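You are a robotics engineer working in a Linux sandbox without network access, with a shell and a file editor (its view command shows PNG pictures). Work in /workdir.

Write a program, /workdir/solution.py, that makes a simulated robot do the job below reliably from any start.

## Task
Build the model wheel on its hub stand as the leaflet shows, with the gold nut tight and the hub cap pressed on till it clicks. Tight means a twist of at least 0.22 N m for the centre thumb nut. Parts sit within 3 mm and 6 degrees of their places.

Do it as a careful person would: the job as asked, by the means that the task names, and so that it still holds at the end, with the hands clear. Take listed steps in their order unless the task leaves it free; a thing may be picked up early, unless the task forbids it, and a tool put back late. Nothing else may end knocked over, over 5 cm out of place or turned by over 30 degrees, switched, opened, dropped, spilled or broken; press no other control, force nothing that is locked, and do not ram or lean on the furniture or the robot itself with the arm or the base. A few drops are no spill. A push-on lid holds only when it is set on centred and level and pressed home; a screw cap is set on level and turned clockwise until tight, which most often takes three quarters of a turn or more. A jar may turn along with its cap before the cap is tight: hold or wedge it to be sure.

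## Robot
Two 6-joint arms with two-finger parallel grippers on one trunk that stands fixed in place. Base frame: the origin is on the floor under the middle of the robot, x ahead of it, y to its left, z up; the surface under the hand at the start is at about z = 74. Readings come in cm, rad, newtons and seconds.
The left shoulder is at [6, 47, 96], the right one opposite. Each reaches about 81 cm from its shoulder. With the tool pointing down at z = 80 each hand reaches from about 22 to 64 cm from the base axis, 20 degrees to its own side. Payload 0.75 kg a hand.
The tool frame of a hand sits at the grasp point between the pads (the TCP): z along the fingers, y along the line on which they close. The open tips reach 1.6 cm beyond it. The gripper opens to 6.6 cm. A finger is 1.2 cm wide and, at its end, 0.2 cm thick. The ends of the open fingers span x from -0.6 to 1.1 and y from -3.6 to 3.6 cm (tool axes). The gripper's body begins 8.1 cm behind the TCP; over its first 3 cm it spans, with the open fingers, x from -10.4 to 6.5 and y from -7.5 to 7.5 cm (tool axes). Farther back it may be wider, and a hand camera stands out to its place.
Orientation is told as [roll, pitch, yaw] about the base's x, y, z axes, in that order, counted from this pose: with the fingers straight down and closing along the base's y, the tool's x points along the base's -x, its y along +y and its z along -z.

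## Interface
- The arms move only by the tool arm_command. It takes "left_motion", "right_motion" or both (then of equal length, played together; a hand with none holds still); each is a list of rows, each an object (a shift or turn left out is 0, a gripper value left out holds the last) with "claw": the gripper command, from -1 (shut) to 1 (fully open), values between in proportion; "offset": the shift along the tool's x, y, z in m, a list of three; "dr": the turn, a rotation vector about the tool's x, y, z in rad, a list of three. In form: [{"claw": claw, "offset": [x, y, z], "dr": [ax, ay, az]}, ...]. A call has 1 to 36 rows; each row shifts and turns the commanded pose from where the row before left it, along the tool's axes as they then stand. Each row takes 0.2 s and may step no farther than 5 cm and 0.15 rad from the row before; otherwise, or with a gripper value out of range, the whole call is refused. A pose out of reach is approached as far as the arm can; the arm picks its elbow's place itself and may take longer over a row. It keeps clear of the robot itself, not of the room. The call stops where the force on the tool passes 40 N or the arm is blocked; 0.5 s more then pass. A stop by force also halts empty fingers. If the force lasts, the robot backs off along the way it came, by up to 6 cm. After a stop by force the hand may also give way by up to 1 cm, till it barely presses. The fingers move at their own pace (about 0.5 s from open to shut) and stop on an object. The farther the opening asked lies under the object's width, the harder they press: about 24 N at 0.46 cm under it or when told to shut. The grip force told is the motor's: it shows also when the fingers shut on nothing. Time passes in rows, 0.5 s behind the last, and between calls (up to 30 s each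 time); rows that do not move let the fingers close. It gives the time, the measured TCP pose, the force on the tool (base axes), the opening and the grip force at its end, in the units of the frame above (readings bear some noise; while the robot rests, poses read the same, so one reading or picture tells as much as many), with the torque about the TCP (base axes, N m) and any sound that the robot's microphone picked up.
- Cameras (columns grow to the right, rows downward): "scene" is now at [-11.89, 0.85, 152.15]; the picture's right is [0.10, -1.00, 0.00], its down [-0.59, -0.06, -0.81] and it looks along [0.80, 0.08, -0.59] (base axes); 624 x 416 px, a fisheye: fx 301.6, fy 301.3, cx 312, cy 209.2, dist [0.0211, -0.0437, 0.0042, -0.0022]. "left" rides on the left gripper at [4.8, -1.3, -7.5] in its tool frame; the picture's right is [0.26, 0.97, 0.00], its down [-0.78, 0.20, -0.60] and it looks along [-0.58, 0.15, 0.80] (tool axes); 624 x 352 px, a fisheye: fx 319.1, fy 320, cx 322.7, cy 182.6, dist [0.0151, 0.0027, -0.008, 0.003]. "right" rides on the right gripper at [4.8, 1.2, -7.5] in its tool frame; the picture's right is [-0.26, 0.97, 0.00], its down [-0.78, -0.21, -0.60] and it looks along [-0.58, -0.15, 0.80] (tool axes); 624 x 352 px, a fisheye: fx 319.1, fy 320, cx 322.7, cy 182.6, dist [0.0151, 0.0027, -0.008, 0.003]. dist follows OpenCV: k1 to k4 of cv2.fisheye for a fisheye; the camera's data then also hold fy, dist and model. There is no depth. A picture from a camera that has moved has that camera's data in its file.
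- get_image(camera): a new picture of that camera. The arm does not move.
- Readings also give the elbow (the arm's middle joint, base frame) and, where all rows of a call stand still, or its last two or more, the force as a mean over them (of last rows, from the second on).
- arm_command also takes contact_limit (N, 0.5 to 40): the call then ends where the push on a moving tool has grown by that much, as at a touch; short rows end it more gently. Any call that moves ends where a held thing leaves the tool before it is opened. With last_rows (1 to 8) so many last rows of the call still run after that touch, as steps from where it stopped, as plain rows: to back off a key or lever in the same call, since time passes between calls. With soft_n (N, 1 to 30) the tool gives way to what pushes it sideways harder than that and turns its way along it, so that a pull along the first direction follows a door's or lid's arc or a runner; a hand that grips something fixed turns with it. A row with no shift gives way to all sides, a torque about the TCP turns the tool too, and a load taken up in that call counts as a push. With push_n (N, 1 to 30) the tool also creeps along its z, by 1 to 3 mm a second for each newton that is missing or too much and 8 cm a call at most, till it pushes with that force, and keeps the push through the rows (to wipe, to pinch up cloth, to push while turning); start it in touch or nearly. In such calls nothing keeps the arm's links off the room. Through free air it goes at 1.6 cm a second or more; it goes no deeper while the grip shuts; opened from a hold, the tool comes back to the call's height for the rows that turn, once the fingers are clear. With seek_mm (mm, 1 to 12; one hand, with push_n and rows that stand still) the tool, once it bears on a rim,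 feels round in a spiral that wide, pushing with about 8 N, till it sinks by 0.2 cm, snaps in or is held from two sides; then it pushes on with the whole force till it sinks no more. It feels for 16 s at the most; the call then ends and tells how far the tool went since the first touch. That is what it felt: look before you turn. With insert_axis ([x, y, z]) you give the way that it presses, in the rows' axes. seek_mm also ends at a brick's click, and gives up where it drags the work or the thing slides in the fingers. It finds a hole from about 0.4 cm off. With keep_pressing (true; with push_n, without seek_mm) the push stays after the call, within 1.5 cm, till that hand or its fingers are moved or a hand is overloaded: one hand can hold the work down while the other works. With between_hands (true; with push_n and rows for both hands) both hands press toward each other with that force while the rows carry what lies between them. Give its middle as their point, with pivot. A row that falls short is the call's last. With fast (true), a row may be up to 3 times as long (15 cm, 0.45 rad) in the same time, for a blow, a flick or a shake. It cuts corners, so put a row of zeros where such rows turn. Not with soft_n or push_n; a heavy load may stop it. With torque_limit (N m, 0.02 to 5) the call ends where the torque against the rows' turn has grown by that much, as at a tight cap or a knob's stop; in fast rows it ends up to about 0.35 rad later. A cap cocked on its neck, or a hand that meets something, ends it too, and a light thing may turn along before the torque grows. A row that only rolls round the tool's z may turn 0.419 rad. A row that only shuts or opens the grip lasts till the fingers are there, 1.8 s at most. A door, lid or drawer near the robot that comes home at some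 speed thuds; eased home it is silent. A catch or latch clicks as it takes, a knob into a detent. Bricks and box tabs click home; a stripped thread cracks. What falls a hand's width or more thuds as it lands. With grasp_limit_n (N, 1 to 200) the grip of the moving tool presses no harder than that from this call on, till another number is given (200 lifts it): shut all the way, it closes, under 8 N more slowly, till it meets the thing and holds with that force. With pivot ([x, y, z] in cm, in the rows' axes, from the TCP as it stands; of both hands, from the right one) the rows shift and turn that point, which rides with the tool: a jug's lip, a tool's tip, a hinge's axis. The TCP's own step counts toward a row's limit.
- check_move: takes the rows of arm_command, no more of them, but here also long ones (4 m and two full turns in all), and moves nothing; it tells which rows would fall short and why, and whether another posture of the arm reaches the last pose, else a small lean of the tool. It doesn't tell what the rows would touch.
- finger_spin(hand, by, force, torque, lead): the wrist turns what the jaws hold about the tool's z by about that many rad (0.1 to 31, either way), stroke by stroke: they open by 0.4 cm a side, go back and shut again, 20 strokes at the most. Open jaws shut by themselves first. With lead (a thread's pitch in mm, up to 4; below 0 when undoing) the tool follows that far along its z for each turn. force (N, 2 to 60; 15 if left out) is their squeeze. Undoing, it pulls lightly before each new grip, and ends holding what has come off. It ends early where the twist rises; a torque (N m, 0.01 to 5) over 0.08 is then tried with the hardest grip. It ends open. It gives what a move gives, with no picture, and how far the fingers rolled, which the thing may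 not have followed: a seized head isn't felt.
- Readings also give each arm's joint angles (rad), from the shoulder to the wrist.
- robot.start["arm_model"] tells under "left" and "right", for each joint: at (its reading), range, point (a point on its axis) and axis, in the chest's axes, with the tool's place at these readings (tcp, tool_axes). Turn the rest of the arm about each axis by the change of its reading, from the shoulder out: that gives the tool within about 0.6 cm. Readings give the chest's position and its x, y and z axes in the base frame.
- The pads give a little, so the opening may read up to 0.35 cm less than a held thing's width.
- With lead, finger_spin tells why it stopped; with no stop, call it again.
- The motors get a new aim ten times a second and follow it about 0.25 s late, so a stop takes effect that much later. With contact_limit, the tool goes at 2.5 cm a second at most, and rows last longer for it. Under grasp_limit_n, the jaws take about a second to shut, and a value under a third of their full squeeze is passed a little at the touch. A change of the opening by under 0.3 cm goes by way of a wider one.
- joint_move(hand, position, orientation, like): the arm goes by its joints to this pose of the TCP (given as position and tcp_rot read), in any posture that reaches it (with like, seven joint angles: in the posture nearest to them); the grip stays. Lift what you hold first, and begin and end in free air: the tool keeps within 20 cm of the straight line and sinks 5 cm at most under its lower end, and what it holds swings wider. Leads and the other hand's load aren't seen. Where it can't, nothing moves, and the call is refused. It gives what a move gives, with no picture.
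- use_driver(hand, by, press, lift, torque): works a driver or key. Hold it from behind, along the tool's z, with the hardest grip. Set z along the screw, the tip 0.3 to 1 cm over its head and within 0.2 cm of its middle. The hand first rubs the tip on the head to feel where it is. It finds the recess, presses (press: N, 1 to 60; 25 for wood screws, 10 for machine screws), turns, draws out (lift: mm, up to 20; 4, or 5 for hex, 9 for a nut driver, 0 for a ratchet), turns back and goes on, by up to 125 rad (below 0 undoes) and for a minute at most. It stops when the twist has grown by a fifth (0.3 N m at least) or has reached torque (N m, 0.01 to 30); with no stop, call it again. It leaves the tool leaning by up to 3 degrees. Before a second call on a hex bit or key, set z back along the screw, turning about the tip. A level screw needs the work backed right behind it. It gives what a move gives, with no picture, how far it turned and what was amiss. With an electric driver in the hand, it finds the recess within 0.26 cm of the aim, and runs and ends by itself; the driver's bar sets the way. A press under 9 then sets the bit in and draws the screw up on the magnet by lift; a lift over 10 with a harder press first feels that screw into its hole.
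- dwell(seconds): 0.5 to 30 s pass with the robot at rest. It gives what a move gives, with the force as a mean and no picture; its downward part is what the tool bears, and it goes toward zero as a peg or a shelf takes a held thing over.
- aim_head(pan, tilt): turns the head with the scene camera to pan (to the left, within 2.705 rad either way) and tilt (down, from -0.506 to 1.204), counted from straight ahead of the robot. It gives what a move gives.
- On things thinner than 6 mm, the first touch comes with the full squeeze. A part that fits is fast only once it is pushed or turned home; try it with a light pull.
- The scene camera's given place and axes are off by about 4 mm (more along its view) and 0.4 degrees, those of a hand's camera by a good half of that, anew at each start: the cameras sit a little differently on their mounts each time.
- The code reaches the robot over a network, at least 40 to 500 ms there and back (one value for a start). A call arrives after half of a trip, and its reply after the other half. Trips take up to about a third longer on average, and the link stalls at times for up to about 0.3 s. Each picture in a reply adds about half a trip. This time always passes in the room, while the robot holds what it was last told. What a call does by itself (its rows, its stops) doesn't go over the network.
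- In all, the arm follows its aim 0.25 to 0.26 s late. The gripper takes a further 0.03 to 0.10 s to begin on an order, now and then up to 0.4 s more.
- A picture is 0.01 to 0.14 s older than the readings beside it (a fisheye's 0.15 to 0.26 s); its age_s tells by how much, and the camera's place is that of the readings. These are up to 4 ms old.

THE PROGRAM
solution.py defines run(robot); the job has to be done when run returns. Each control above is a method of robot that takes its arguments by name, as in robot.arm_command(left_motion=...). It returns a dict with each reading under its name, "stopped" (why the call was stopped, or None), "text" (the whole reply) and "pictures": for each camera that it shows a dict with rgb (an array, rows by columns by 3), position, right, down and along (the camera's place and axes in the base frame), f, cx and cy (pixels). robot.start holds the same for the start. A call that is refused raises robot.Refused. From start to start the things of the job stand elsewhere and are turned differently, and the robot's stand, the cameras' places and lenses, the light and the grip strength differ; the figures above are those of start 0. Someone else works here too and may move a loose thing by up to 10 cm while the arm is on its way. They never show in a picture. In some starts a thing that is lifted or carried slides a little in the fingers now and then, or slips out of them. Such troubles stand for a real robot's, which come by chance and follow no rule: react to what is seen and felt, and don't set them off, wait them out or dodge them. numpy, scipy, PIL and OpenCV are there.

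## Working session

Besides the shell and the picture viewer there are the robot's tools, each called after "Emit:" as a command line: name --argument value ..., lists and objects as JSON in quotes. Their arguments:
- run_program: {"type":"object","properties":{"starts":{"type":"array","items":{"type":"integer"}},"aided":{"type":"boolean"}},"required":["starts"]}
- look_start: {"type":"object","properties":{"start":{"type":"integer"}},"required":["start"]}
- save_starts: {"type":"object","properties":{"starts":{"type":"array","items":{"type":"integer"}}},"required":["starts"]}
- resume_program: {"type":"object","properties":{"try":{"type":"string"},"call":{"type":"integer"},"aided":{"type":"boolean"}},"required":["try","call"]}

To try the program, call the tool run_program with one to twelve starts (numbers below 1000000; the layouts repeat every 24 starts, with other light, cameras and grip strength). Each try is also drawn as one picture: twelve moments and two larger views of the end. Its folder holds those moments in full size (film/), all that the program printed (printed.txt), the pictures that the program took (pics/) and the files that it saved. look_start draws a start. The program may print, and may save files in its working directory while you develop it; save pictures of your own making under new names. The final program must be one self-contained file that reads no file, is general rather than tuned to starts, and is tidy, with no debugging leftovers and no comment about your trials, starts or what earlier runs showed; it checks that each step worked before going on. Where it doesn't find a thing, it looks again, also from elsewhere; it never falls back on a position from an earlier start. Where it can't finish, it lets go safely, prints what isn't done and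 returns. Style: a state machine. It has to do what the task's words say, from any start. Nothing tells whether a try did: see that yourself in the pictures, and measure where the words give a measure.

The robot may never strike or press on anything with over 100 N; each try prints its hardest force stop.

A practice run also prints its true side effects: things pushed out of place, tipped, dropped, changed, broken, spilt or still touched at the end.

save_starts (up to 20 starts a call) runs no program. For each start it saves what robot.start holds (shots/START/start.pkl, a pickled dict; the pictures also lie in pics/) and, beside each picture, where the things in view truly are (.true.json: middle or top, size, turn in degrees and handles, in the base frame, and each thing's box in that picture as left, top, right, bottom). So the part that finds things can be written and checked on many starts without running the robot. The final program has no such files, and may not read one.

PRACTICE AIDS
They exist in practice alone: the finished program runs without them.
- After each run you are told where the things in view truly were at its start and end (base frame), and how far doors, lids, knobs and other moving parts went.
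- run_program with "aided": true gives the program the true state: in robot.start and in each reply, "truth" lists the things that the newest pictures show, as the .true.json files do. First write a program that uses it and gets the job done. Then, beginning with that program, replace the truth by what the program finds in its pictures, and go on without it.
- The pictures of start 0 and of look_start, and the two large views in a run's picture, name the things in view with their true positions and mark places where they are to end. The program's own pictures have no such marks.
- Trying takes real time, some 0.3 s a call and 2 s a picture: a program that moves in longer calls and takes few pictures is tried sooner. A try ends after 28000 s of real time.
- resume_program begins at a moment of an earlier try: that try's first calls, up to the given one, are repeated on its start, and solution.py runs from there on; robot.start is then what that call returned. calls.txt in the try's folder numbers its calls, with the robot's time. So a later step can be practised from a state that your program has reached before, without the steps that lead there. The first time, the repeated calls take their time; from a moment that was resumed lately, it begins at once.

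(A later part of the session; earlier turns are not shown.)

```bash
cd /workdir && cat src/g_job.py
```

```text
# ------------------------------------------------------------------------------------------------ job

STEPS = ("disc", "caliper", "rim", "tyre", "spacer", "nut") + 5 * ("insert",) + ("cap",)
NEEDED = Counter(STEPS + ("stand",))
PARKING = {hand: shift(33, SHOULDER[hand][1], 108) @ FINGERS_DOWN for hand in HANDS}
HEAD_AIMS = ((0.0, 0.9), (0.05, 1.0))
SWEEP = np.array([(x, y, 1.2) for x in (-12, 13) for y in (0, -21, 21, -42, 42)])
NUDGES = np.r_[np.zeros((2, 2)), polygon(0.13, 4)[[0, 2, 1, 3]]]
# How a part can swing in the fingers, and how an insert can perch with one edge on the rim instead of in it.
SWINGS = ry(np.radians([14, -14, 26, -26, 38, -38, 52, -52]))
PERCHES = [turned_about(edge, turn, np.eye(4)) for edge, turn in (
    ((1.4, 0, 0), ry(0.26)), ((1.4, 0, 0), ry(0.5)), ((-1.45, 0, 0), ry(-0.26)), ((-1.45, 0, 0), ry(-0.5)),
    ((0, -3, 0), rx(0.16)), ((0, 3, 0), rx(-0.16)))]
THREAD_LEAD, NUT_OPENING = 0.2, 4.7
# In N m: the twist asked for, the room left for errors in one reading of it, and the twist aimed at.
TIGHT, TWIST_MARGIN, TIGHTENING = 0.22, 0.14, 0.44
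MOST_SETBACKS, MOST_STROKES = 9, 70
STAND_SLID = Doubt("stand", sigmas([0.001, 0.001, 0.08], [0.9, 0.9, 0.01]), content=0.55, fewest=60)


class Job:
    """The state machine: each state is a method that does one thing, checks it and returns the next state."""

    def __init__(self, robot):
        self.robot, self.world = robot, World(robot.start)
        self.arms = {hand: Arm(robot, self.world, hand) for hand in HANDS}
        self.arm = self.name = self.planner = self.stroke = None
        self.plan = NO_PLAN
        self.built, self.misleading, self.twists, self.cleared = [], [], [], set()
        self.setbacks, self.failures = Counter(), Counter()
        self.searches = self.reviews = self.strokes = self.sighted = self.tries = 0
        self.last_place = np.zeros(3)
        self.held_width = 0.0
        self.snug = self.shaken = self.quitting = False

    def run(self):
        state = self.search
        while state:
            state = self.advance(state)

    def advance(self, state):
        try:
            return state()
        except (Trouble, self.robot.Refused) as trouble:
            print(f"{state.__name__}: {trouble}")
            self.setbacks[len(self.built)] += 1
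            self.failures[self.name] += 1
            if self.arm:
                self.world.mishaps[self.arm.hand].append(self.arm.goal)
            excess = self.setbacks[len(self.built)] - MOST_SETBACKS
            self.quitting |= excess >= 0
            return self.recover if excess < 3 else self.finish

    # Helpers

    @property
    def body(self):
        return self.world.bodies[self.name]

    @property
    def seat(self):
        return SEATS[self.body.kind]

    def remaining(self):
        return list((Counter(STEPS) - Counter(self.world.bodies[name].kind for name in self.built)).elements())

    def loose(self):
        return [name for name, body in self.world.bodies.items() if body.kind in SEATS and name not in self.built]

    def open_turns(self):
        """The turns about the axle at which a seat is still free for the part."""
        taken = [self.misfit(name)[0] for name in self.built if self.world.bodies[name].kind == self.body.kind]
        return [turn for turn in self.seat.turns if not any(np.allclose(rz(turn) @ self.seat.place, T) for T in taken)]

    def misfit(self, name):
        """A part's nearest seat, and the part's shift and angle from it."""
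        body = self.world.bodies[name]
        seat = SEATS[body.kind]
        T = inverse(self.world.pose(seat.base)) @ self.world.pose(name)
        yaw = np.arctan2(T[1, 0] - T[0, 1], T[0, 0] + T[1, 1])
        target = rz(yaw if seat.turns is ANY_TURN else min(seat.turns, key=lambda turn: abs(wrap(turn - yaw)))) @ seat.place
        return target, T[:3, 3] - target[:3, 3], norm(twist_of(inverse(target) @ T)[:3])

    @property
    def height(self):
        """How far the part is over its seat."""
        return self.misfit(self.name)[1][2]

    def tight(self):
        """Whether the nut has borne enough twist: once with the whole margin, or several times with a share of it."""
        return any(twist > TIGHT + TWIST_MARGIN / times for times, twist in enumerate(sorted(self.twists, reverse=True), 1))

    def seated(self):
        """Whether the part is home; the nut has to be tight and the cap to have clicked."""
        _, offset, angle = self.misfit(self.name)
        if self.body.kind in ("nut", "cap"):
            return self.engaged() and (self.tight() if self.body.kind == "nut" else self.world.latched)
        return norm(offset[:2]) < 0.3 and abs(offset[2]) < 0.27 and angle < 0.09

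    def engaged(self):
        """Whether the part is at least on its way down to its seat."""
        _, offset, angle = self.misfit(self.name)
        return norm(offset[:2]) < 0.7 and -0.5 < offset[2] < self.seat.entry + 0.7 and angle < 0.35

    def park(self, arm):
        if norm(twist_of(inverse(PARKING[arm.hand]) @ arm.tool)) > 4:
            arm.travel(PARKING[arm.hand], MAX_OPENING)

    def use(self, hand):
        if self.arm not in (None, self.arms[hand]):
            self.park(self.arm)
        self.arm = self.arms[hand]
        return self.arm

    def picture(self, camera):
        return self.world.view(camera, self.robot.get_image(camera=camera)["pictures"][camera])

    def look(self, *doubt):
        """Corrects the model by the working hand's camera; the part may have shifted as the doubt says, if given."""
        view = self.picture(self.arm.hand)
        self.world.track_doubting(view, ([STAND_SLID] if self.built else []) + ([Doubt(self.name, *doubt)] if doubt else []))
        return view

    def jostle(self, amount=1.0):
        """Allows for the stand's sliding under a touch."""
        self.world.loosen("stand", amount * sigmas([0.0, 0.0, 0.005], [0.03, 0.03, 0.0]))

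    def go_and_face(self, point, distance, earlier=(), without=()):
        """Brings a hand's camera to face a point: the better hand, or the same one again for another view."""
        hands = [self.arm.hand] if earlier else HANDS
        options = {hand: viewpoint(self.world, hand, point, distance, [view.eye for view in earlier], without) for hand in hands}
        hand = min(hands, key=lambda h: options[h][1] + 0.02 * norm(point - SHOULDER[h]) - 0.5 * (self.arms[h] is self.arm))
        if not np.isfinite(options[hand][1]):
            raise Trouble("no camera can be brought to the place")
        self.use(hand).travel(options[hand][0], MAX_OPENING)

    def face_part(self, earlier):
        self.go_and_face(self.world.middle(self.name), 17 + self.body.shape.radius, earlier, [self.name])

    def face_wheel(self, earlier):
        self.go_and_face(apply(self.world.pose("stand"), 5 * UP), 24, earlier, self.built + ["stand"])

    def add_missing(self, view):
        """Takes the likeliest sightings of things that the model lacks into it, as unsure things."""
        world = self.world
        for kinds in [[kind] for kind in CIRCLES] + list(SMALL.values()):
            lacking = NEEDED - Counter(body.kind for body in world.bodies.values())
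            count, large = sum(lacking[kind] for kind in kinds), kinds[0] in CIRCLES
            if not count:
                continue
            found = spot_large(world, view, kinds[0]) if large else spot_small(world, view, SHAPES[kinds[0]].tone)
            found = [s._replace(score=s.score - 0.25 * sum(kind in kinds and norm(s.pose[:3, 3] - place) < 3
                                                           for kind, place in self.misleading)) for s in found]
            for sighting in sorted(found, key=lambda s: -s.score)[:count]:
                if sighting.score > (FAIR_MATCH if large else 0.25):
                    self.sighted += 1
                    name = sighting.kind if large else f"{sighting.kind} {self.sighted}"
                    level = sigmas([0.003, 0.003, 0.05], [0.3, 0.3, 0.02])
                    world.put(name, sighting.kind, sighting.pose, level if name == "stand" else sigmas(0.03 if large else 0.15, 0.35), "mat")

    def forget_part(self):
        self.last_place = self.world.middle(self.name)
        del self.world.bodies[self.name]

    def holding(self):
        return self.arm.opening > self.held_width - min(0.6 * self.held_width, 1.2)

    def check_load(self):
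        """Makes sure that the part is still in the fingers, and sees how it sits there now."""
        if not self.holding():
            raise Trouble(f"the {self.body.kind} has left the fingers")
        pad = inverse(self.body.local) @ shift(*PAD)
        self.world.loosen(self.name, sigmas([0.004, 0.012, 0.006], [0.025, 0.01, 0.025]), pad)
        self.look(sigmas([0.04, 0.2, 0.06], [0.35, 0.04, 0.35]), pad, SWINGS)

    def carrying_to(self, T):
        return T @ inverse(self.body.local)

    def over_seat(self, height, nudge=(0, 0)):
        return self.carrying_to(self.world.pose(self.seat.base) @ shift(*nudge, height) @ self.plan.target)

    def target_reachable(self):
        tool = self.over_seat(self.seat.rest) if self.plan.final else self.carrying_to(self.plan.target)
        return np.isfinite(reaching(self.world, self.arm.hand, tool[None])[1]
                           + crowding(self.world, tool[None], self.arm.opening, [self.name], 0.25))[0]

    def offset(self):
        return apply(inverse(self.world.pose(self.seat.base)), self.world.pose(self.name)[:3, 3]) - self.plan.target[:3, 3]

    def lifted(self):
        """The tool's pose straight above, where its load is off the ground or, as far as the arm reaches, off the stand."""
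        T, body = self.world.pose(self.name), self.body
        near = norm((T - self.world.pose("stand"))[:2, 3]) < 7.5 + 0.8 * body.shape.radius * (body.kind in CIRCLES)
        lowest = self.height + apply(T, body.shape.corners)[:, 2].min() - T[2, 3]
        rises = np.linspace(2.0, max(2.0, near * (clear_height(body.kind) - lowest)), 6)
        tools = np.array([shift(z=rise) @ self.arm.tool for rise in rises])
        return tools[np.sum(self.world.postures(self.arm.hand, tools[1:])[:, 2] > 0.25)]

    def let_go(self, parent):
        self.world.attach(self.name, parent)
        self.arm.grip(self.plan.width + 0.7)
        self.arm.line(self.arm.tool @ shift(z=-HOVER))

    def put_on_seat(self, height, sigma):
        T = self.world.pose(self.seat.base) @ shift(z=height) @ self.misfit(self.name)[0]
        self.world.put(self.name, self.body.kind, T, sigma, self.seat.base).sure = True

    def lowered(self):
        return self.offset()[2] < self.seat.rest + 0.45

    def at_nut(self, turn, rise=0.0):
        """The tool's pose on the nut at a turn about the axle."""
        return self.world.pose("stand") @ self.seat.place @ shift(z=max(self.height, 0) + rise) @ rz(turn) @ self.stroke.grasp

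    def first_flats(self):
        """The turn nearest to the stroke's beginning at which the fingers face two flats of the nut."""
        T = self.body.local
        return self.stroke.first - (self.stroke.first - np.arctan2(T[1, 0], T[0, 0]) - PI / 12) % (PI / 6)

    def hand_turn(self):
        """The turn about the axle at which the hand stands in its stroke."""
        T, middle = inverse(self.world.pose("stand")) @ self.arm.tool @ inverse(self.stroke.grasp), (self.stroke.first + self.stroke.last) / 2
        return middle + wrap(np.arctan2(T[1, 0], T[0, 0]) - middle)

    def about_axle(self, angle, rise=0.0):
        stand = self.world.pose("stand")
        return stand @ shift(z=rise) @ rz(angle) @ inverse(stand)

    def swing(self, tools, **options):
        arm = self.arm
        arm.follow(arm.paced(np.array([arm.joints] + [self.world.readings_for(arm.hand, T) for T in tools]), 20), **options)

    def leave_nut(self, start):
        """Opens the fingers on the nut, and notes how far it has gone since the hand stood at the turn start."""
        turn = self.hand_turn()
        height = max(self.height - THREAD_LEAD * (start - turn) / (2 * PI), 0)
        self.world.put(self.name, "nut", self.world.pose("stand") @ self.seat.place @ shift(z=height) @ rz(turn + PI / 12),
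                       sigmas([0.004, 0.004, 0.04], [0.02, 0.02, 0.08]), "stand").sure = True
        self.jostle()
        self.arm.grip(NUT_OPENING)

    # States

    def search(self):
        """Looks for what is missing: over the whole table with the head, then part by part with the hands."""
        world = self.world
        round_, turn = divmod(self.searches, len(HEAD_AIMS) + len(SWEEP))
        self.searches += 1
        if round_ > 1:
            print(f"the {self.remaining()[0] if 'stand' in world.bodies else 'stand'} wasn't found")
            return self.finish
        if turn < len(HEAD_AIMS) or "mat" not in world.bodies:
            for arm in sorted(self.arms.values(), key=lambda arm: arm is not self.arm):
                self.park(arm)
            pan, tilt = HEAD_AIMS[turn % len(HEAD_AIMS)]
            self.robot.aim_head(pan=pan + (0.4 * np.sin(turn) if turn >= len(HEAD_AIMS) else 0), tilt=tilt)
            view = self.picture("scene")
            if "mat" not in world.bodies:
                T = find_mat(view)
                if T is None:
                    return self.search
                world.put("mat", "mat", T, sigmas([0.001, 0.001, 0.03], [1, 1, 0.02])).sure = True
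            world.track(view)
            world.balance(view)
            if world.leaflet is None:
                world.leaflet = find_leaflet(world, view)
        else:
            points = apply(world.pose("mat"), SWEEP)
            self.go_and_face(points[np.argsort(norm(points - self.last_place))[turn - len(HEAD_AIMS)]], 28)
            view = self.look()
        self.add_missing(view)
        return self.choose

    def choose(self):
        """Decides which part to deal with next."""
        bodies = self.world.bodies
        if self.quitting:
            return self.finish
        if "stand" not in bodies:
            return self.search
        if not bodies["stand"].sure:
            self.name = "stand"
            return self.inspect
        if self.shaken:
            return self.survey
        if not self.remaining():
            return self.review if self.reviews < 2 else self.finish
        kind = self.remaining()[0]
        if kind == "rim" and len(self.loose()) < len(self.remaining()) and self.searches < len(HEAD_AIMS) + len(SWEEP):
            return self.search
        for self.name in self.loose() if kind in ("rim", "tyre") else ():
            near = norm((self.world.pose(self.name) - self.world.pose("stand"))[:2, 3]) < 21
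            if near and self.body.kind not in CIRCLES and (self.name, kind) not in self.cleared:
                return self.make_way if self.body.sure else self.inspect
        names = [name for name in self.loose() if bodies[name].kind == kind]
        names = names or [name for name in self.loose() if not bodies[name].sure and {kind, bodies[name].kind} == set(SMALL[BLUE])]
< truncated lines 297-349 >
...d, self.body.kind
        if self.seated():
            return self.accept if self.failures[self.name] else self.verify
        if self.engaged() and self.height < self.seat.entry - 0.4 and kind in ("tyre", "nut", "cap"):
            return self.screw if kind == "nut" else self.tamp
        for leeway in (0.0, 0.15):
            self.planner = Planner(world, self.name, self.open_turns(), leeway)
            self.plan = self.planner.best()
            if np.isfinite(self.plan.cost):
                return self.pick
            for name in self.loose():
                if not world.bodies[name].sure and norm(world.middle(name) - world.middle(self.name)) < 7 + world.bodies[name].shape.radius:
                    self.name = name
                    return self.inspect
        self.body.sure = False
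        raise Trouble(f"no way to take the {kind}")

    def pick(self):
        """Looks once more from just above the part, takes it and checks the grip."""
        world, plan = self.world, self.plan
        arm = self.use(plan.hand)

        def tool(back=0.0):
            return skewed(world.pose(self.name) @ plan.grasp, plan.skew) @ shift(z=-back)

        roomy = gaps(world, tool(HOVER)[None], OPEN_HAND).min() > 0.6
        arm.travel(tool(HOVER), MAX_OPENING if roomy else plan.opening)
        self.look(sigmas(0.08, 0.5))
        if (self.body.seen < FAIR_MATCH / min(1 + self.failures[self.name], 2.5)
                or np.isinf(crowding(world, tool()[None], plan.opening, (), self.planner.leeway + 0.2))):
            self.body.sure = False
            raise Trouble(f"the {self.body.kind} doesn't lie as it did")
        arm.line(tool(1.5), opening=plan.opening)
        for back in (0.6, 0.0, 0.0):
            arm.line(tool(back), 3)
            miss = apply(inverse(tool()) @ arm.tool, PAD) - PAD
            if norm(miss) < 0.17 or miss[2] < -back - 0.6:
                break
        if miss[2] < -0.45 or norm(miss) > 0.7:
            self.body.sure = False
            raise Trouble(f"the fingers met something over the {self.body.kind}")
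        arm.grip(0)
        self.held_width = arm.opening
        if abs(arm.opening - plan.width + 0.1) > 0.36:
            self.body.sure = False
            raise Trouble(f"the grip on the {self.body.kind} is {arm.opening:.1f} cm wide")
        pinch = inverse(arm.tool) @ tool()
        middle = apply(pinch, PAD)
        centred = shift(y=-middle[1]) @ turned_about(middle, aligning(pinch[:3, 1], [0, 1, 0]), pinch)
        world.put(self.name, self.body.kind, arm.tool @ centred @ inverse(plan.grasp), np.zeros(6), plan.hand).sure = True
        world.loosen(self.name, sigmas([0.02, 0.03, 0.03], [0.08, 0.05, 0.08]) * (1 + 3 * norm(plan.skew)), plan.grasp @ shift(*PAD))
        self.tries = 0
        if plan.final and self.engaged():
            self.plan = plan._replace(target=self.misfit(self.name)[0])
            return self.fit
        return self.carry

    def carry(self):
        """Takes the part to just over its target, and changes the target if the part has slid too far for it."""
        leave = self.lifted()
        self.world.latched &= self.body.kind != "cap"
        for _ in range(3):
            plan = self.plan if self.target_reachable() else self.planner.as_held(self.plan, self.plan.final)
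            if not np.isfinite(plan.cost):
                break
            self.plan = plan
            above = self.over_seat(clear_height(self.body.kind)) if plan.final else self.carrying_to(shift(z=1.5) @ plan.target)
            self.arm.travel(above, leave=leave)
            self.check_load()
            if self.target_reachable():
                return self.fit if plan.final else self.set_down
            leave = None
        raise Trouble(f"the {self.body.kind} sits badly in the fingers")

    def set_down(self):
        arm = self.arm
        arm.line(self.carrying_to(shift(z=0.5) @ self.plan.target))
        arm.line(self.carrying_to(shift(z=-0.15) @ self.plan.target), 3, touching=True)
        arm.relax()
        self.let_go("mat")
        shape = self.body.shape
        upright = shift(*self.world.middle(self.name)[:2], MAT_Z) @ aligning(self.plan.target[:3, 2], UP) @ pose(self.plan.target[:3, :3])
        self.world.put(self.name, self.body.kind, upright @ shift(*-shape.middle[:2]), sigmas(0.03 if shape.radius > 4 else 0.15, 0.35), "mat")
        return self.choose

    def fit(self):
        """Lowers the part onto its seat. Where it catches, it feels for the way in or is tried a little to one side."""
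        arm, seat, kind = self.arm, self.seat, self.body.kind
        if self.tries == len(NUDGES):
            self.shaken = True
            raise Trouble(f"the {kind} doesn't go home")
        nudge, bottom = NUDGES[self.tries], seat.rest - (0.0 if kind == "tyre" else 0.4)
        self.tries += 1
        if self.offset()[2] < seat.entry + 0.6:
            arm.line(shift(z=seat.entry + 1.0 - self.offset()[2]) @ arm.tool)
        arm.line(self.over_seat(seat.entry + 0.7, nudge), 4)
        self.check_load()
        for height in seat.entry + np.array([0.45, 0.35, 0.25]):
            arm.line(self.over_seat(height, nudge), 3)
            if norm(self.offset()[:2] - nudge) < 0.05:
                break
        while height > bottom and self.offset()[2] < height + 0.45:
            height = max(height - 0.9, bottom)
            arm.line(self.over_seat(height, nudge), 2.5, touching=True)
        seeking = self.tries > seat.patience and not self.lowered()
        if seeking:
            arm.push(8, 3, seek_mm=3)
        self.jostle(3 if seeking else 1)
        self.check_load()
        if self.lowered():
            return self.press if kind == "cap" else self.release
        return self.fit if self.target_reachable() else self.carry

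    def screw(self):
        """Brings the hand that can best turn the nut over it; a snug nut needs only a short stroke."""
        self.stroke = best_stroke(self.world, 1.3 if self.snug else 4.5)
        if np.isinf(self.stroke.cost):
            raise Trouble("no way to turn the nut")
        self.use(self.stroke.hand).travel(self.at_nut(self.first_flats()) @ shift(z=-2.0), NUT_OPENING)
        return self.take_nut

    def take_nut(self):
        """Takes the nut by two flats at the beginning of a stroke."""
        arm = self.arm
        self.strokes += 1
        self.look(sigmas([0.02, 0.02, 0.15], [0.03, 0.03, 0.3]))
        if self.strokes > MOST_STROKES or not self.engaged() or self.body.seen < 0.25 and self.body.shown > 30:
            self.body.sure = False
            raise Trouble("the nut doesn't go down its thread")
        goal = self.at_nut(self.first_flats())
        for _ in range(4):
            if norm(apply(goal, PAD) - apply(arm.tool, PAD)) > 0.15 or angle_between(goal[:3, 1], arm.tool[:3, 1]) > 0.05:
                arm.line(goal, 4)
        arm.grip(0)
        self.held_width = arm.opening
        if abs(arm.opening - 3.35) > 0.3:
            raise Trouble(f"the grip on the nut is {arm.opening:.1f} cm wide")
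        return self.tighten if self.snug else self.turn_nut

    def turn_nut(self):
        """Turns the nut by one stroke, or until it resists, and takes the open hand back."""
        arm, start = self.arm, self.hand_turn()
        try:
            self.swing([self.about_axle(angle, THREAD_LEAD * angle / (2 * PI) - 0.15) @ arm.tool
                        for angle in np.linspace(0, self.stroke.last - start, 30)], touching=True, torque_limit=0.15)
        except Stopped:
            if not any(word in str(arm.reply["stopped"]) for word in ("torque", "held thing")):
                raise
            self.snug = self.height < 0.55
        arm.relax()
        self.leave_nut(start)
        if self.snug:
            arm.line(arm.tool @ shift(z=-2.0))
            return self.screw
        turns = np.linspace(self.hand_turn(), self.first_flats(), 30)
        self.swing([self.at_nut(turn, 0.35 * ease(k / 5)) for k, turn in enumerate(turns)])
        return self.take_nut

    def tighten(self):
        """Builds up the twist in small steps, reading it after each, until it is enough or the fingers slide round."""
        arm, start, twist = self.arm, self.hand_turn(), 0.0
        for _ in range(16):
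            arm.strain_toward(self.about_axle(-0.055) @ arm.tool)
            twist = max(twist, arm.resistance())
            if twist > TIGHTENING or arm.opening > self.held_width + 0.05 or self.hand_turn() < self.stroke.last:
                break
        self.leave_nut(start)
        self.snug, self.shaken = twist > 0.12, True
        arm.line(arm.tool @ shift(z=-HOVER))
        self.look(sigmas([0.02, 0.02, 0.15], [0.03, 0.03, 0.3]))
        if self.height > 0.45 and twist > TIGHT:
            self.snug = False
            raise Trouble("the nut binds before it is down")
        self.twists.append(twist)
        return self.accept if self.tight() else self.screw

    def press(self):
        """Presses the held cap on, ever harder, until it clicks."""
        for force in (9, 13, 19, 26):
            if not self.world.latched:
                self.arm.push(force, 8)
                self.jostle(force / 5)
        return self.release

    def tamp(self):
        """Presses a part that stands proud home with the shut fingertips, at its highest place."""
        world, kind = self.world, self.body.kind
        rim = apply(world.pose(self.name), at_height(polygon(8.1, 24), 3.4) if kind == "tyre" else [[0, 0, 1.57]])
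        spot = rim[rim[:, 2].argmax()]
        turns = (rz(ANY_TURN)[:, None] @ ry(np.radians(np.arange(-45, 46, 7.5)))).reshape(-1, 4, 4)
        tools = shift(*spot) @ turns @ FINGERS_DOWN @ shift(*-FINGERTIP)
        costs = {hand: judged(effort(world, hand, tools) + 4 * (1 + tools[:, 2, 2]), 40,
                              lambda i, _: crowding(world, shift(z=0.4) @ tools[i], 0, [self.name])) for hand in HANDS}
        hand = min(HANDS, key=lambda h: costs[h].min())
        if np.isinf(costs[hand].min()):
            raise Trouble(f"no way to press on the {kind}")
        arm, grip = self.use(hand), inverse(world.pose(self.name)) @ tools[costs[hand].argmin()]
        arm.travel(world.pose(self.name) @ grip @ shift(z=-HOVER), MAX_OPENING)
        self.look()
        arm.line(shift(z=1.0) @ world.pose(self.name) @ grip, opening=0)
        arm.line(world.pose(self.name) @ grip, 3, touching=True)
        for force in (12,) if kind == "tyre" else (12, 19, 28):
            if kind == "tyre" or not world.latched:
                arm.push(force, 12)
                self.jostle(force / 5)
        arm.line(shift(z=2.5) @ arm.tool)
        return self.verify

    def release(self):
        """Lets go of the part on its seat; a cap that has clicked is not eased first, which would pull at it."""
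        kind = self.body.kind
        if kind != "cap":
            self.arm.relax()
        self.let_go(self.seat.base)
        self.jostle(max(1, 3 * self.tries - 3))
        if kind == "nut":
            self.put_on_seat(self.height, sigmas([0.01, 0.01, 0.05], [0.04, 0.04, 0.1]))
        return self.screw if kind == "nut" else self.verify

    def verify(self):
        """Sees whether the part sits on its seat now, adding up the evidence from up to three sides."""
        kind, views, findings, evidence = self.body.kind, [], [], 0.0
        play = 0.13 if kind in ("tyre", "insert", "caliper") else 0.05
        doubt = [sigmas([0.8 / (self.body.shape.radius + 4)] * 3, [0.25, 0.25, 0.7])]
        if kind == "insert":
            doubt = [sigmas(0.12, [0.3, 0.3, 0.2]), np.eye(4), PERCHES, 0.22]
        for _ in range(3):
            self.put_on_seat(0.0, sigmas([0.008, 0.008, 0.03], [play, play, 0.05]))
            self.face_part(views)
            views.append(self.look(*doubt))
            merit = self.world.merit(views[-1], self.name)
            findings.append((merit, self.body.local))
            evidence += merit - self.seat.fair if self.seated() else -0.25
            if evidence > 0.1 and self.seated():
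                return self.accept
        merit, self.body.local = max(findings, key=lambda finding: finding[0])
        self.body.sure, self.shaken = merit > FAIR_MATCH, True
        raise Trouble(f"the {kind} isn't home")

    def accept(self):
        self.world.attach(self.name, self.seat.base)
        self.built.append(self.name)
        self.searches = 0
        return self.choose

    def review(self):
        """Looks the finished wheel over from two sides, and takes up again what is no longer in its place."""
        world, views = self.world, []
        self.reviews += 1
        doubtful = {name for name in self.built if world.bodies[name].kind in ("tyre", "insert", "cap")}
        while doubtful and len(views) < 2:
            self.face_wheel(views)
            views.append(self.look())
            doubtful = {name for name in doubtful if world.merit(views[-1], name) < SEATS[world.bodies[name].kind].fair + 0.1}
        for name in doubtful:
            self.built.remove(name)
            self.failures[name] = 0
        return self.choose if doubtful else self.finish

    def recover(self):
        """Gets the hand clear after a setback; a part that it still holds is put down to be taken afresh."""
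        world, arm = self.world, self.arm
        if arm is None:
            return self.choose if "mat" in world.bodies else self.search
        if arm.load:
            arm.grip(0)
            if not self.holding():
                self.forget_part()
                self.searches = 0
            elif self.body.kind in ("nut", "cap") and self.engaged() and self.height < self.seat.rest + 0.45:
                return self.release
            else:
                plan = self.planner.as_held(self.plan, False)
                if not np.isfinite(plan.cost):
                    raise Trouble(f"no place to put the {self.body.kind} down")
                self.plan = plan
                return self.carry
        if gaps(world, arm.tool[None], hand_points(arm.opening)).min() < 1.5:
            if arm.reply[arm.hand + "_finger_force"] > 5:
                arm.grip(arm.opening + 0.8)
            arm.line(shift(z=1.5) @ arm.tool @ shift(z=-2.5))
        return self.choose

    def finish(self):
        """Lets go of anything still held as low as it can, takes the hands away and reports."""
        for arm in sorted(self.arms.values(), key=lambda arm: arm is not self.arm):
            if arm.load:
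                with suppress(Trouble, self.robot.Refused):
                    arm.push(3, 36)
                    self.let_go("mat")
            with suppress(Trouble, self.robot.Refused):
                self.park(arm)
        if self.remaining():
            print("Not done:", ", ".join(self.remaining()))
        else:
            print(f"The wheel is built; the nut was tightened with {max(self.twists):.2f} N m and the cap clicked.")


def run(robot):
    Job(robot).run()
```

```bash
cd /workdir && cat src/a_base.py
```

```text
"""Build the model wheel on its hub stand.

The program keeps a model of the table (parts, arms and cameras, with their uncertainty), corrects it by
matching the parts' edges in every picture, and works through the leaflet as a state machine.
Lengths are in cm, angles in rad, poses are 4 x 4 matrices and twists are (turn, shift).
"""
import copy
from collections import Counter, namedtuple
from contextlib import suppress
from functools import partial

import cv2
import numpy as np
from scipy.fft import fft2, fftshift, ifft2
from scipy.ndimage import gaussian_filter, gaussian_filter1d, maximum_filter, maximum_filter1d
from scipy.spatial import ConvexHull
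from scipy.spatial.transform import Rotation

PI = np.pi
UP = np.array([0.0, 0.0, 1.0])
HANDS = ("left", "right")
TABLE_Z, MAT_Z = 74.0, 75.2
MAT_HALF = np.array([15.5, 41.0])
WALL_Y = -64.0  # the wall along the table's right edge, in the mat's frame
DECK_X, DECK_Z = 16.0, 83.0  # the front and the top of the robot's own body


# ---------------------------------------------------------------------------------------------- poses

def norm(v):
    return np.linalg.norm(v, axis=-1)


def unit(v):
    return v / np.maximum(norm(v), 1e-12)[..., None]


def wrap(angle, period=2 * PI):
    return (angle + period / 2) % period - period / 2


def pose(rotation=np.eye(3), position=(0, 0, 0)):
    T = np.eye(4)
    T[:3, :3], T[:3, 3] = rotation, position
    return T


def shift(x=0.0, y=0.0, z=0.0):
    return pose(position=(x, y, z))


def spin(axis, angle):
    """Turns about one of the coordinate axes; the angle may be an array."""
    T = np.zeros(np.shape(angle) + (4, 4)) + np.eye(4)
    i, j = (axis + 1) % 3, (axis + 2) % 3
    T[..., i, i] = T[..., j, j] = np.cos(angle)
    T[..., j, i], T[..., i, j] = np.sin(angle), -np.sin(angle)
    return T


def rx(angle):
    return spin(0, angle)


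def ry(angle):
    return spin(1, angle)


def rz(angle):
    return spin(2, angle)


def inverse(T):
    return np.linalg.inv(T)


def apply(T, points):
    return np.asarray(points) @ np.swapaxes(T[..., :3, :3], -1, -2) + (T[:3, 3] if T.ndim == 2 else T[:, None, :3, 3])


def twisted(twist):
    return pose(cv2.Rodrigues(np.array(twist[:3], float))[0], twist[3:])


def twist_of(T):
    return np.r_[Rotation.from_matrix(T[:3, :3]).as_rotvec(), T[:3, 3]]


def blend(A, B, share):
    return A @ twisted(share * twist_of(inverse(A) @ B))


def adjoint(T):
    A = np.zeros((6, 6))
    A[:3, :3] = A[3:, 3:] = T[:3, :3]
    A[3:, :3] = np.cross(T[:3, 3], T[:3, :3], axisb=0, axisc=0)
    return A


def aligning(a, b):
    """The smallest turn that takes direction a to direction b."""
    axis = np.cross(a, b)
    return twisted(np.r_[unit(axis) * np.arctan2(norm(axis), np.dot(a, b)), 0, 0, 0])


def turned_about(point, turn, T):
    return shift(*point) @ turn @ shift(*-np.asarray(point)) @ T


def angle_between(a, b):
    return np.arccos(np.clip(np.sum(unit(a) * unit(b), -1), -1, 1))


def sigmas(turn, move):
    return np.r_[np.broadcast_to(turn, 3), np.broadcast_to(move, 3)]


# ----------------------------------------------------------------------------------------- kinematics

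UPPER_ARM, FOREARM, HAND_LENGTH, KINK = 30.59, 30.0, 19.97, 0.1962
SHOULDER = {"left": np.array([6.0, 47.0, 96.0]), "right": np.array([6.0, -47.0, 96.0])}
FINGERS_DOWN = ry(PI)


def chain(hand, q):
    """The frames of the six joints and, last, of the tool."""
    frames = [shift(*SHOULDER[hand]) @ rz(q[..., 0])]
    for step in (ry(q[..., 1]), shift(z=UPPER_ARM) @ ry(q[..., 2]), shift(z=FOREARM) @ rz(q[..., 3]),
                 ry(q[..., 4]), rz(q[..., 5]), shift(z=HAND_LENGTH)):
        frames.append(frames[-1] @ step)
    return frames


def forward(hand, q):
    return chain(hand, q)[-1]


def joints_for(hand, T):
    """Joint angles for tool poses; the elbow's bend is 0 where a pose is out of reach."""
    wrist = T[..., :3, 3] - HAND_LENGTH * T[..., :3, 2] - SHOULDER[hand]
    waist = np.arctan2(wrist[..., 1], wrist[..., 0])
    bend = np.arccos(np.clip((norm(wrist) ** 2 - UPPER_ARM ** 2 - FOREARM ** 2) / (2 * UPPER_ARM * FOREARM), -1, 1))
    lift = (np.arctan2(norm(wrist[..., :2]), wrist[..., 2])
            - np.arctan2(FOREARM * np.sin(bend), UPPER_ARM + FOREARM * np.cos(bend)))
    M = ry(-lift - bend) @ rz(-waist) @ T
    return np.stack([waist, lift, bend, np.arctan2(M[..., 1, 2], M[..., 0, 2]),
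                     np.arccos(np.clip(M[..., 2, 2], -1, 1)), np.arctan2(M[..., 2, 1], -M[..., 2, 0])], -1)


def strain(q):
    """How awkward postures are; infinite near the joints' ends and near singular postures."""
    room = np.stack([q[..., 2] - 0.36, 2.6 - q[..., 2], q[..., 4] - 0.3, 2.1 - q[..., 4], 4 * (1.4 - q[..., 1]),
                     2.85 - abs(q[..., 5]), 1.7 - abs(q[..., 3]), 1.5 - abs(q[..., 0])], -1)
    cost = (np.maximum(0.3 - room, 0) ** 2).sum(-1) * 12 + 0.03 * q[..., 5] ** 2 + 0.1 * q[..., 3] ** 2
    return np.where(room.min(-1) < 0, np.inf, cost)


# --------------------------------------------------------------------------------------------- shapes

GREY, RED, BLUE, GOLD, GREEN, ANY = range(6)


def polygon(radius, corners, start=0.0):
    angles = start + np.arange(corners) * 2 * PI / corners
    return radius * np.c_[np.cos(angles), np.sin(angles)]


def rectangle(x0, x1, y0, y1):
    return np.array([[x0, y0], [x1, y0], [x1, y1], [x0, y1]], float)


def at_height(outline, z):
    return np.c_[outline, np.full(len(outline), z)]


class Shape:
    """A rigid thing: edges to look for, triangles that hide what is behind, and solids to keep clear of."""

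    def __init__(self, tone, step, period=2 * PI):
        self.tone, self.step = tone, step
        self.period = period  # the turn about z after which it looks the same; 0 if it is round
        self.triangles, self.edges, self.rings, self.hulls, self.lumps = [], [], [], [], []

    def loft(self, rings, closed=False, skip=()):
        """Adds a skin over rings that run anticlockwise and go up the outside; skip lists rings with no edge."""
        V = np.array(rings, float)
        A, B = (V, np.roll(V, -1, 0)) if closed else (V[:-1], V[1:])
        A1, B1 = np.roll(A, -1, 1), np.roll(B, -1, 1)
        N = unit(np.cross(B1 - A, B - A1))
        self.lumps.append(V.reshape(-1, 3))
        self.triangles += [np.stack(corners, 2).reshape(-1, 3, 3) for corners in ((A, A1, B1), (A, B1, B))]
        below, above = np.roll(N, 1, 0), N
        if not closed:
            ends = []
            for ring in (V[0, ::-1], V[-1]):
                middle, following = ring.mean(0), np.roll(ring, -1, 0)
                self.triangles.append(np.stack([ring, following, np.broadcast_to(middle, ring.shape)], 1))
                ends.append(np.broadcast_to(unit(np.cross(ring - middle, following - middle).sum(0)), V[:1].shape))
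            below, above = np.concatenate([ends[0], N]), np.concatenate([N, ends[1]])
        keep = [i for i in range(len(V)) if i not in skip]
        self.add_edges(V[keep], np.roll(V, -1, 1)[keep], below[keep], above[keep])
        self.add_edges(A, B, np.roll(N, 1, 1), N)
        return self

    def add_edges(self, *columns):
        start, end, side_a, side_b = [np.reshape(c, (-1, 3)) for c in columns]
        counts = np.maximum(1, np.round(norm(end - start) / self.step)).astype(int)
        i = np.repeat(np.arange(len(counts)), counts)
        share = (np.arange(len(i)) - (np.cumsum(counts) - counts)[i] + 0.5) / counts[i]
        self.edges.append(np.stack([start[i] + (end - start)[i] * share[:, None], unit(end - start)[i],
                                    side_a[i], side_b[i]], 1))

    def lathe(self, profile, corners, closed=False, skip=(), solids=None):
        radii, heights = np.array(profile, float).T
        self.rings += solids or [(radii.min() if closed else -radii.max(), radii.max(), heights.min(), heights.max())]
        circle = polygon(np.cos(PI / corners) ** -0.5, corners)
        return self.loft([at_height(circle * r, z) for r, z in profile], closed, skip)

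    def block(self, *layers, frame=np.eye(4), skip=()):
        """Adds a convex block from layers of (outline, height)."""
        rings = [apply(frame, at_height(*layer)) for layer in layers]
        self.hulls.append(np.unique(ConvexHull(np.concatenate(rings)).equations.round(4), axis=0))
        return self.loft(rings, skip=skip)

    def done(self):
        self.triangles = np.concatenate(self.triangles)
        self.points, self.along, self.side_a, self.side_b = np.concatenate(self.edges).transpose(1, 0, 2)
        self.crease = np.sum(self.side_a * self.side_b, 1) < 0.7
        corners = np.unique(self.triangles.reshape(-1, 3).round(3), axis=0)
        self.corners = corners[ConvexHull(corners).vertices]
        self.middle = (corners.min(0) + corners.max(0)) / 2
        self.radius = norm(corners - self.middle).max()
        self.probes = self.points[np.unique(np.round(self.points / max(0.5, self.radius / 7)), axis=0, return_index=True)[1]]
        return self

    def hides(self, eye, points):
        """Which of the points this shape hides from the eye (all in its own frame)."""
        distance = norm(points - eye)
        rays = (points - eye) / distance[:, None]
        hidden = np.zeros(len(points), bool)
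        near = np.nonzero(norm(np.cross(rays, self.middle - eye)) < self.radius)[0]
        if len(near):
            a, b, c = (self.triangles - eye).transpose(1, 0, 2)
            normal = np.cross(b - a, c - a)
            front = np.sum(normal * a, 1) < 0
            a, b, c, normal, rays = [v.astype(np.float32) for v in (a[front], b[front], c[front], normal[front], rays[near])]
            hit = (rays @ np.cross(a, b).T < 0) & (rays @ np.cross(b, c).T < 0) & (rays @ np.cross(c, a).T < 0)
            ray, face = np.nonzero(hit)
            depth = np.sum(normal[face] * a[face], 1) / np.minimum(np.sum(normal[face] * rays[ray], 1), -1e-9)
            hidden[near[ray[depth < distance[near[ray]] - 0.15]]] = True
        return hidden

    def distance(self, points):
        """About how far points in its own frame lie outside this shape."""
        gaps = [(points @ hull[:, :3].T + hull[:, 3]).max(-1) for hull in self.hulls]
        r, z = norm(points[..., :2]), points[..., 2]
        for r0, r1, z0, z1 in self.rings:
            across, height = np.maximum(r0 - r, r - r1), np.maximum(z0 - z, z - z1)
            gaps.append(np.hypot(np.maximum(across, 0), np.maximum(height, 0)) + np.minimum(np.maximum(across, height), 0))
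        return np.min(gaps, 0)


FIFTH = 2 * PI / 5
TAB_ANGLE, TAB_RADIUS = -0.3 * PI, 5.5
AXLE_TOP = 8.4


def make_shapes():
    mat = Shape(GREEN, 0.8)
    outline = rectangle(-MAT_HALF[0], MAT_HALF[0], -MAT_HALF[1], MAT_HALF[1])
    mat.block((outline, 0), (outline, MAT_Z - TABLE_Z), skip=[0])
    mat.hulls = [planes[planes[:, 2] > -0.5] for planes in mat.hulls]

    stand = Shape(GREY, 0.2)
    stand.lathe([(7.5, 0), (7.5, 1.12)], 56).lathe([(2.23, 1.12), (2.23, 2.13)], 28, skip=[0])
    stand.lathe([(1.22, 2.13), (1.22, 3.6)], 20, skip=[1]).lathe([(0.55, 5.05), (0.55, AXLE_TOP - 0.03)], 16, skip=[0])
    stand.block(*[(polygon(r, 5, PI), z) for r, z in ((1.2, 3.6), (1.2, 4.78), (1.0, 5.05))], skip=[0])
    tab = rectangle(TAB_RADIUS - 0.25, TAB_RADIUS + 0.25, -0.78, 0.78)
    stand.block((tab, 1.12), (tab, 2.17), frame=rz(TAB_ANGLE))

    disc = Shape(GREY, 0.25, 0)
    disc.lathe([(1.28, 0), (4.6, 0), (4.6, 0.54), (2.38, 0.54), (2.38, 1.57), (1.28, 1.57)], 40, closed=True,
               solids=[(1.28, 4.6, 0, 0.6), (1.28, 2.4, 0, 1.6)])

    caliper = Shape(RED, 0.12)
    for x0, x1, y, z0, z1 in ((-0.15, 1.25, 1.41, 0, 2.4), (-1.24, -0.03, 1.2, 1.65, 2.38)):
        outline, top = [rectangle(x0 + inset, x1 - inset, inset - y, y - inset) for inset in (0, 0.13)]
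        caliper.block((outline, z0), (outline, z1 - 0.12), (top, z1))

    rim = Shape(GREY, 0.25, FIFTH)
    rim.lathe([(6.65, 0), (7.6, 0), (7.6, 0.33), (6.94, 0.33), (6.94, 3.6), (6.65, 3.6)], 56, closed=True,
              solids=[(6.65, 7.6, 0, 0.35), (6.65, 6.95, 0, 3.6)])
    rim.lathe([(2.22, 2.1), (2.22, 3.43)], 28, skip=[0], solids=[(1.0, 2.22, 2.1, 3.45)])
    spoke = rectangle(2.15, 6.65, -0.48, 0.48)
    for k in range(5):
        rim.block((spoke, 2.3), (spoke, 3.27), frame=rz(k * FIFTH), skip=[0])
    keyhole = at_height(polygon(1.22, 5, PI), 3.44)
    rim.add_edges(keyhole, np.roll(keyhole, 1, 0), [UP] * 5, [unit(UP * 0.6 - unit(p - 3.44 * UP)) for p in keyhole])

    tyre = Shape(GREY, 0.3, 0)
    tyre.lathe([(7.15, 0), (8.7, 0), (9.2, 0.55), (9.2, 2.85), (8.7, 3.4), (7.15, 3.4)], 56, closed=True)

    spacer = Shape(GREY, 0.12, 0)
    spacer.lathe([(0.69, 0), (1.82, 0), (1.82, 0.86), (0.69, 0.86)], 24, closed=True)

    nut = Shape(GOLD, 0.12, PI / 6)
    nut.lathe([(0.59, 0), (1.73, 0), (1.73, 1.27), (0.59, 1.27)], 12, closed=True)

    insert = Shape(BLUE, 0.15)
    arc = np.linspace(-0.56, 0.56, 9)
    plate = np.r_[np.c_[6.46 * np.cos(arc) - 5.06, 6.46 * np.sin(arc)], [[-1.45, 2.09], [-1.45, -2.09]]]
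    insert.block((plate, 0), (plate, 0.82))
    insert.block((rectangle(-1.11, 1.11, -0.3, 0.3), 0.82), (rectangle(-0.56, 0.97, -0.3, 0.3), 2.02))

    cap = Shape(BLUE, 0.12, 0)
    cap.lathe([(0.02, 1.1), (0.6, 1.1), (0.6, 0), (1.25, 0), (1.25, 1.18), (0.75, 1.48), (0.02, 1.57)], 24, closed=True,
              solids=[(0.6, 1.25, 0, 1.3), (-1, 1, 1.1, 1.6)])

    shapes = dict(mat=mat, stand=stand, disc=disc, caliper=caliper, rim=rim, tyre=tyre, spacer=spacer, nut=nut,
                  insert=insert, cap=cap)
    return {kind: shape.done() for kind, shape in shapes.items()}


SHAPES = make_shapes()
LEAFLET = Shape(ANY, 5.0).block((rectangle(0, 15, -24, 24), 0), (rectangle(4, 15, -24, 24), 27)).done()

# Cuts through the finger on the +y side, from its root to its tip; y counts from the gripping face.
FINGER = np.array([at_height(np.array(outline), z) for outline, z in (
    ([(-3.3, 0.9), (1.8, 0.9), (1.8, 3.1), (-3.3, 3.1)], -8.1),
    ([(-2.7, 0.6), (2.8, 0.6), (2.8, 2.75), (-2.7, 2.75)], -6.1),
    ([(-2.4, 0.55), (3.05, 0.55), (3.05, 2.65), (-2.4, 2.65)], -5.0),
    ([(-2.0, 0.52), (1.95, 0.5), (2.03, 2.53), (-2.0, 2.53)], -4.0),
    ([(-0.07, 0.0), (0.9, 0.0), (0.9, 0.24), (-0.07, 0.24)], 1.5))])
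FINGERTIP = np.array([0.42, 0.0, 1.5])
PALM = (((-2.8, 2.8), (-7.5, 7.5), (-11.5, -8.1)), ((-10.4, -5.0), (-2.3, 2.3), (-13.5, -8.1)),
        ((4.0, 5.6), (-2.4, 2.4), (-9.0, -6.9)), ((5.6, 6.6), (-2.4, 2.4), (-9.5, -8.0)),
        ((-3.0, 3.0), (-3.0, 3.0), (-23.0, -11.5)))


def finger_cuts(opening, cuts=FINGER):
    """Both fingers' cuts at this opening, each running anticlockwise."""
    near = cuts + [0, opening / 2, 0]
    return near, (near * [1, -1, 1])[:, ::-1]


def finger_ends(opening):
    """The fingers' free ends, whose outlines tell how the camera sits on the hand."""
    shape = Shape(ANY, 0.15)
    for cuts in finger_cuts(opening, np.array([0.72 * FINGER[3] + 0.28 * FINGER[4], FINGER[4]])):
        shape.loft(cuts, skip=[0])
    shape.done().crease[:] = False
    return shape


def hand_points(opening):
    """Points on the skin of the hand, closest together at the fingertips."""
    shares = np.array([0, 0.06, 0.13, 0.22, 0.32, 0.43, 0.55, 0.7, 0.85])[:, None, None]
    cuts = np.concatenate([FINGER[:4], FINGER[4] + shares * (FINGER[3] - FINGER[4])])
    cuts = np.concatenate([cuts, (cuts + np.roll(cuts, 1, 1))[:, 1::2] / 2], 1)
    boxes = [np.stack(np.meshgrid(*[np.linspace(a, b, int((b - a) / 3) + 2) for a, b in box]), -1) for box in PALM]
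    return np.concatenate([p.reshape(-1, 3) for p in (*finger_cuts(opening, cuts), *boxes)])
```

```bash
cd /workdir && sed -n 292,352p src/g_job.py
```

```text
            near = norm((self.world.pose(self.name) - self.world.pose("stand"))[:2, 3]) < 21
            if near and self.body.kind not in CIRCLES and (self.name, kind) not in self.cleared:
                return self.make_way if self.body.sure else self.inspect
        names = [name for name in self.loose() if bodies[name].kind == kind]
        names = names or [name for name in self.loose() if not bodies[name].sure and {kind, bodies[name].kind} == set(SMALL[BLUE])]
        if not names:
            return self.search
        self.name = min(names, key=lambda name: (bodies[name].parent == "mat", self.failures[name] // 2, not bodies[name].sure))
        return self.prepare if self.body.sure else self.inspect

    def survey(self):
        """Looks at the whole wheel, which tightening or a caught part may have turned."""
        world, self.shaken = self.world, False
        world.loosen("stand", sigmas([0.0, 0.0, 0.04], [0.15, 0.15, 0.0]))
        if "rim" in self.built:
            world.loosen("rim", sigmas([0.0, 0.0, 0.025], 0.0))
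        self.face_wheel([])
        self.look()
        return self.choose

    def inspect(self):
        """Looks closely at a thing, from several sides if need be, until it is clear how it lies."""
        world, views, sightings = self.world, [], []
        for enough in (GOOD_MATCH, GOOD_MATCH, FAIR_MATCH):
            self.face_part(views)
            views.append(self.look(sigmas(0.08, 0.5)) if views else self.look())
            sightings.append(recognise(world, views[-2:], self.name))
            sighting = max(sightings[1:] or sightings, key=lambda s: s.score)
            if sighting.score > enough and (len(views) > 1 or plain(world, sighting) and sighting.kind not in ("stand", "cap")):
                turn = 0.012 if sighting.kind == "stand" else 0.04
                sigma = sigmas([0.003, 0.003, turn], [0.25, 0.25, 0.02]) if sighting.flat else sigmas(0.04, 0.2)
                world.put(self.name, sighting.kind, sighting.pose, sigma, self.body.parent).sure = True
                world.track(views[-1], self.name)
                return self.choose
            if len(views) > 1 and max(s.score for s in sightings) < 0.25:
                break
        self.misleading.append((self.body.kind, world.pose(self.name)[:3, 3]))
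        kind = self.body.kind
        self.forget_part()
        print(f"inspect: no {kind} at the place where it was believed to be")
        return self.search

    def make_way(self):
        """Moves a part aside if the finished wheel would shut it in."""
        later = self.world.copy()
        for kind in set(self.remaining()) & {"rim", "tyre"}:
            later.put(kind, kind, later.pose("stand") @ SEATS[kind].place, np.zeros(6)).sure = True
        self.cleared.add((self.name, self.remaining()[0]))
        self.planner = Planner(later, self.name, self.seat.turns)
        if self.planner.best().cost < 5:
            return self.choose
        self.planner.world = self.world
        self.plan = self.planner.aside()
        return self.pick if np.isfinite(self.plan.cost) else self.choose

    def prepare(self):
        """Plans the way of the part to its seat."""
        world, kind = self.world, self.body.kind
        if self.seated():
            return self.accept if self.failures[self.name] else self.verify
        if self.engaged() and self.height < self.seat.entry - 0.4 and kind in ("tyre", "nut", "cap"):
```

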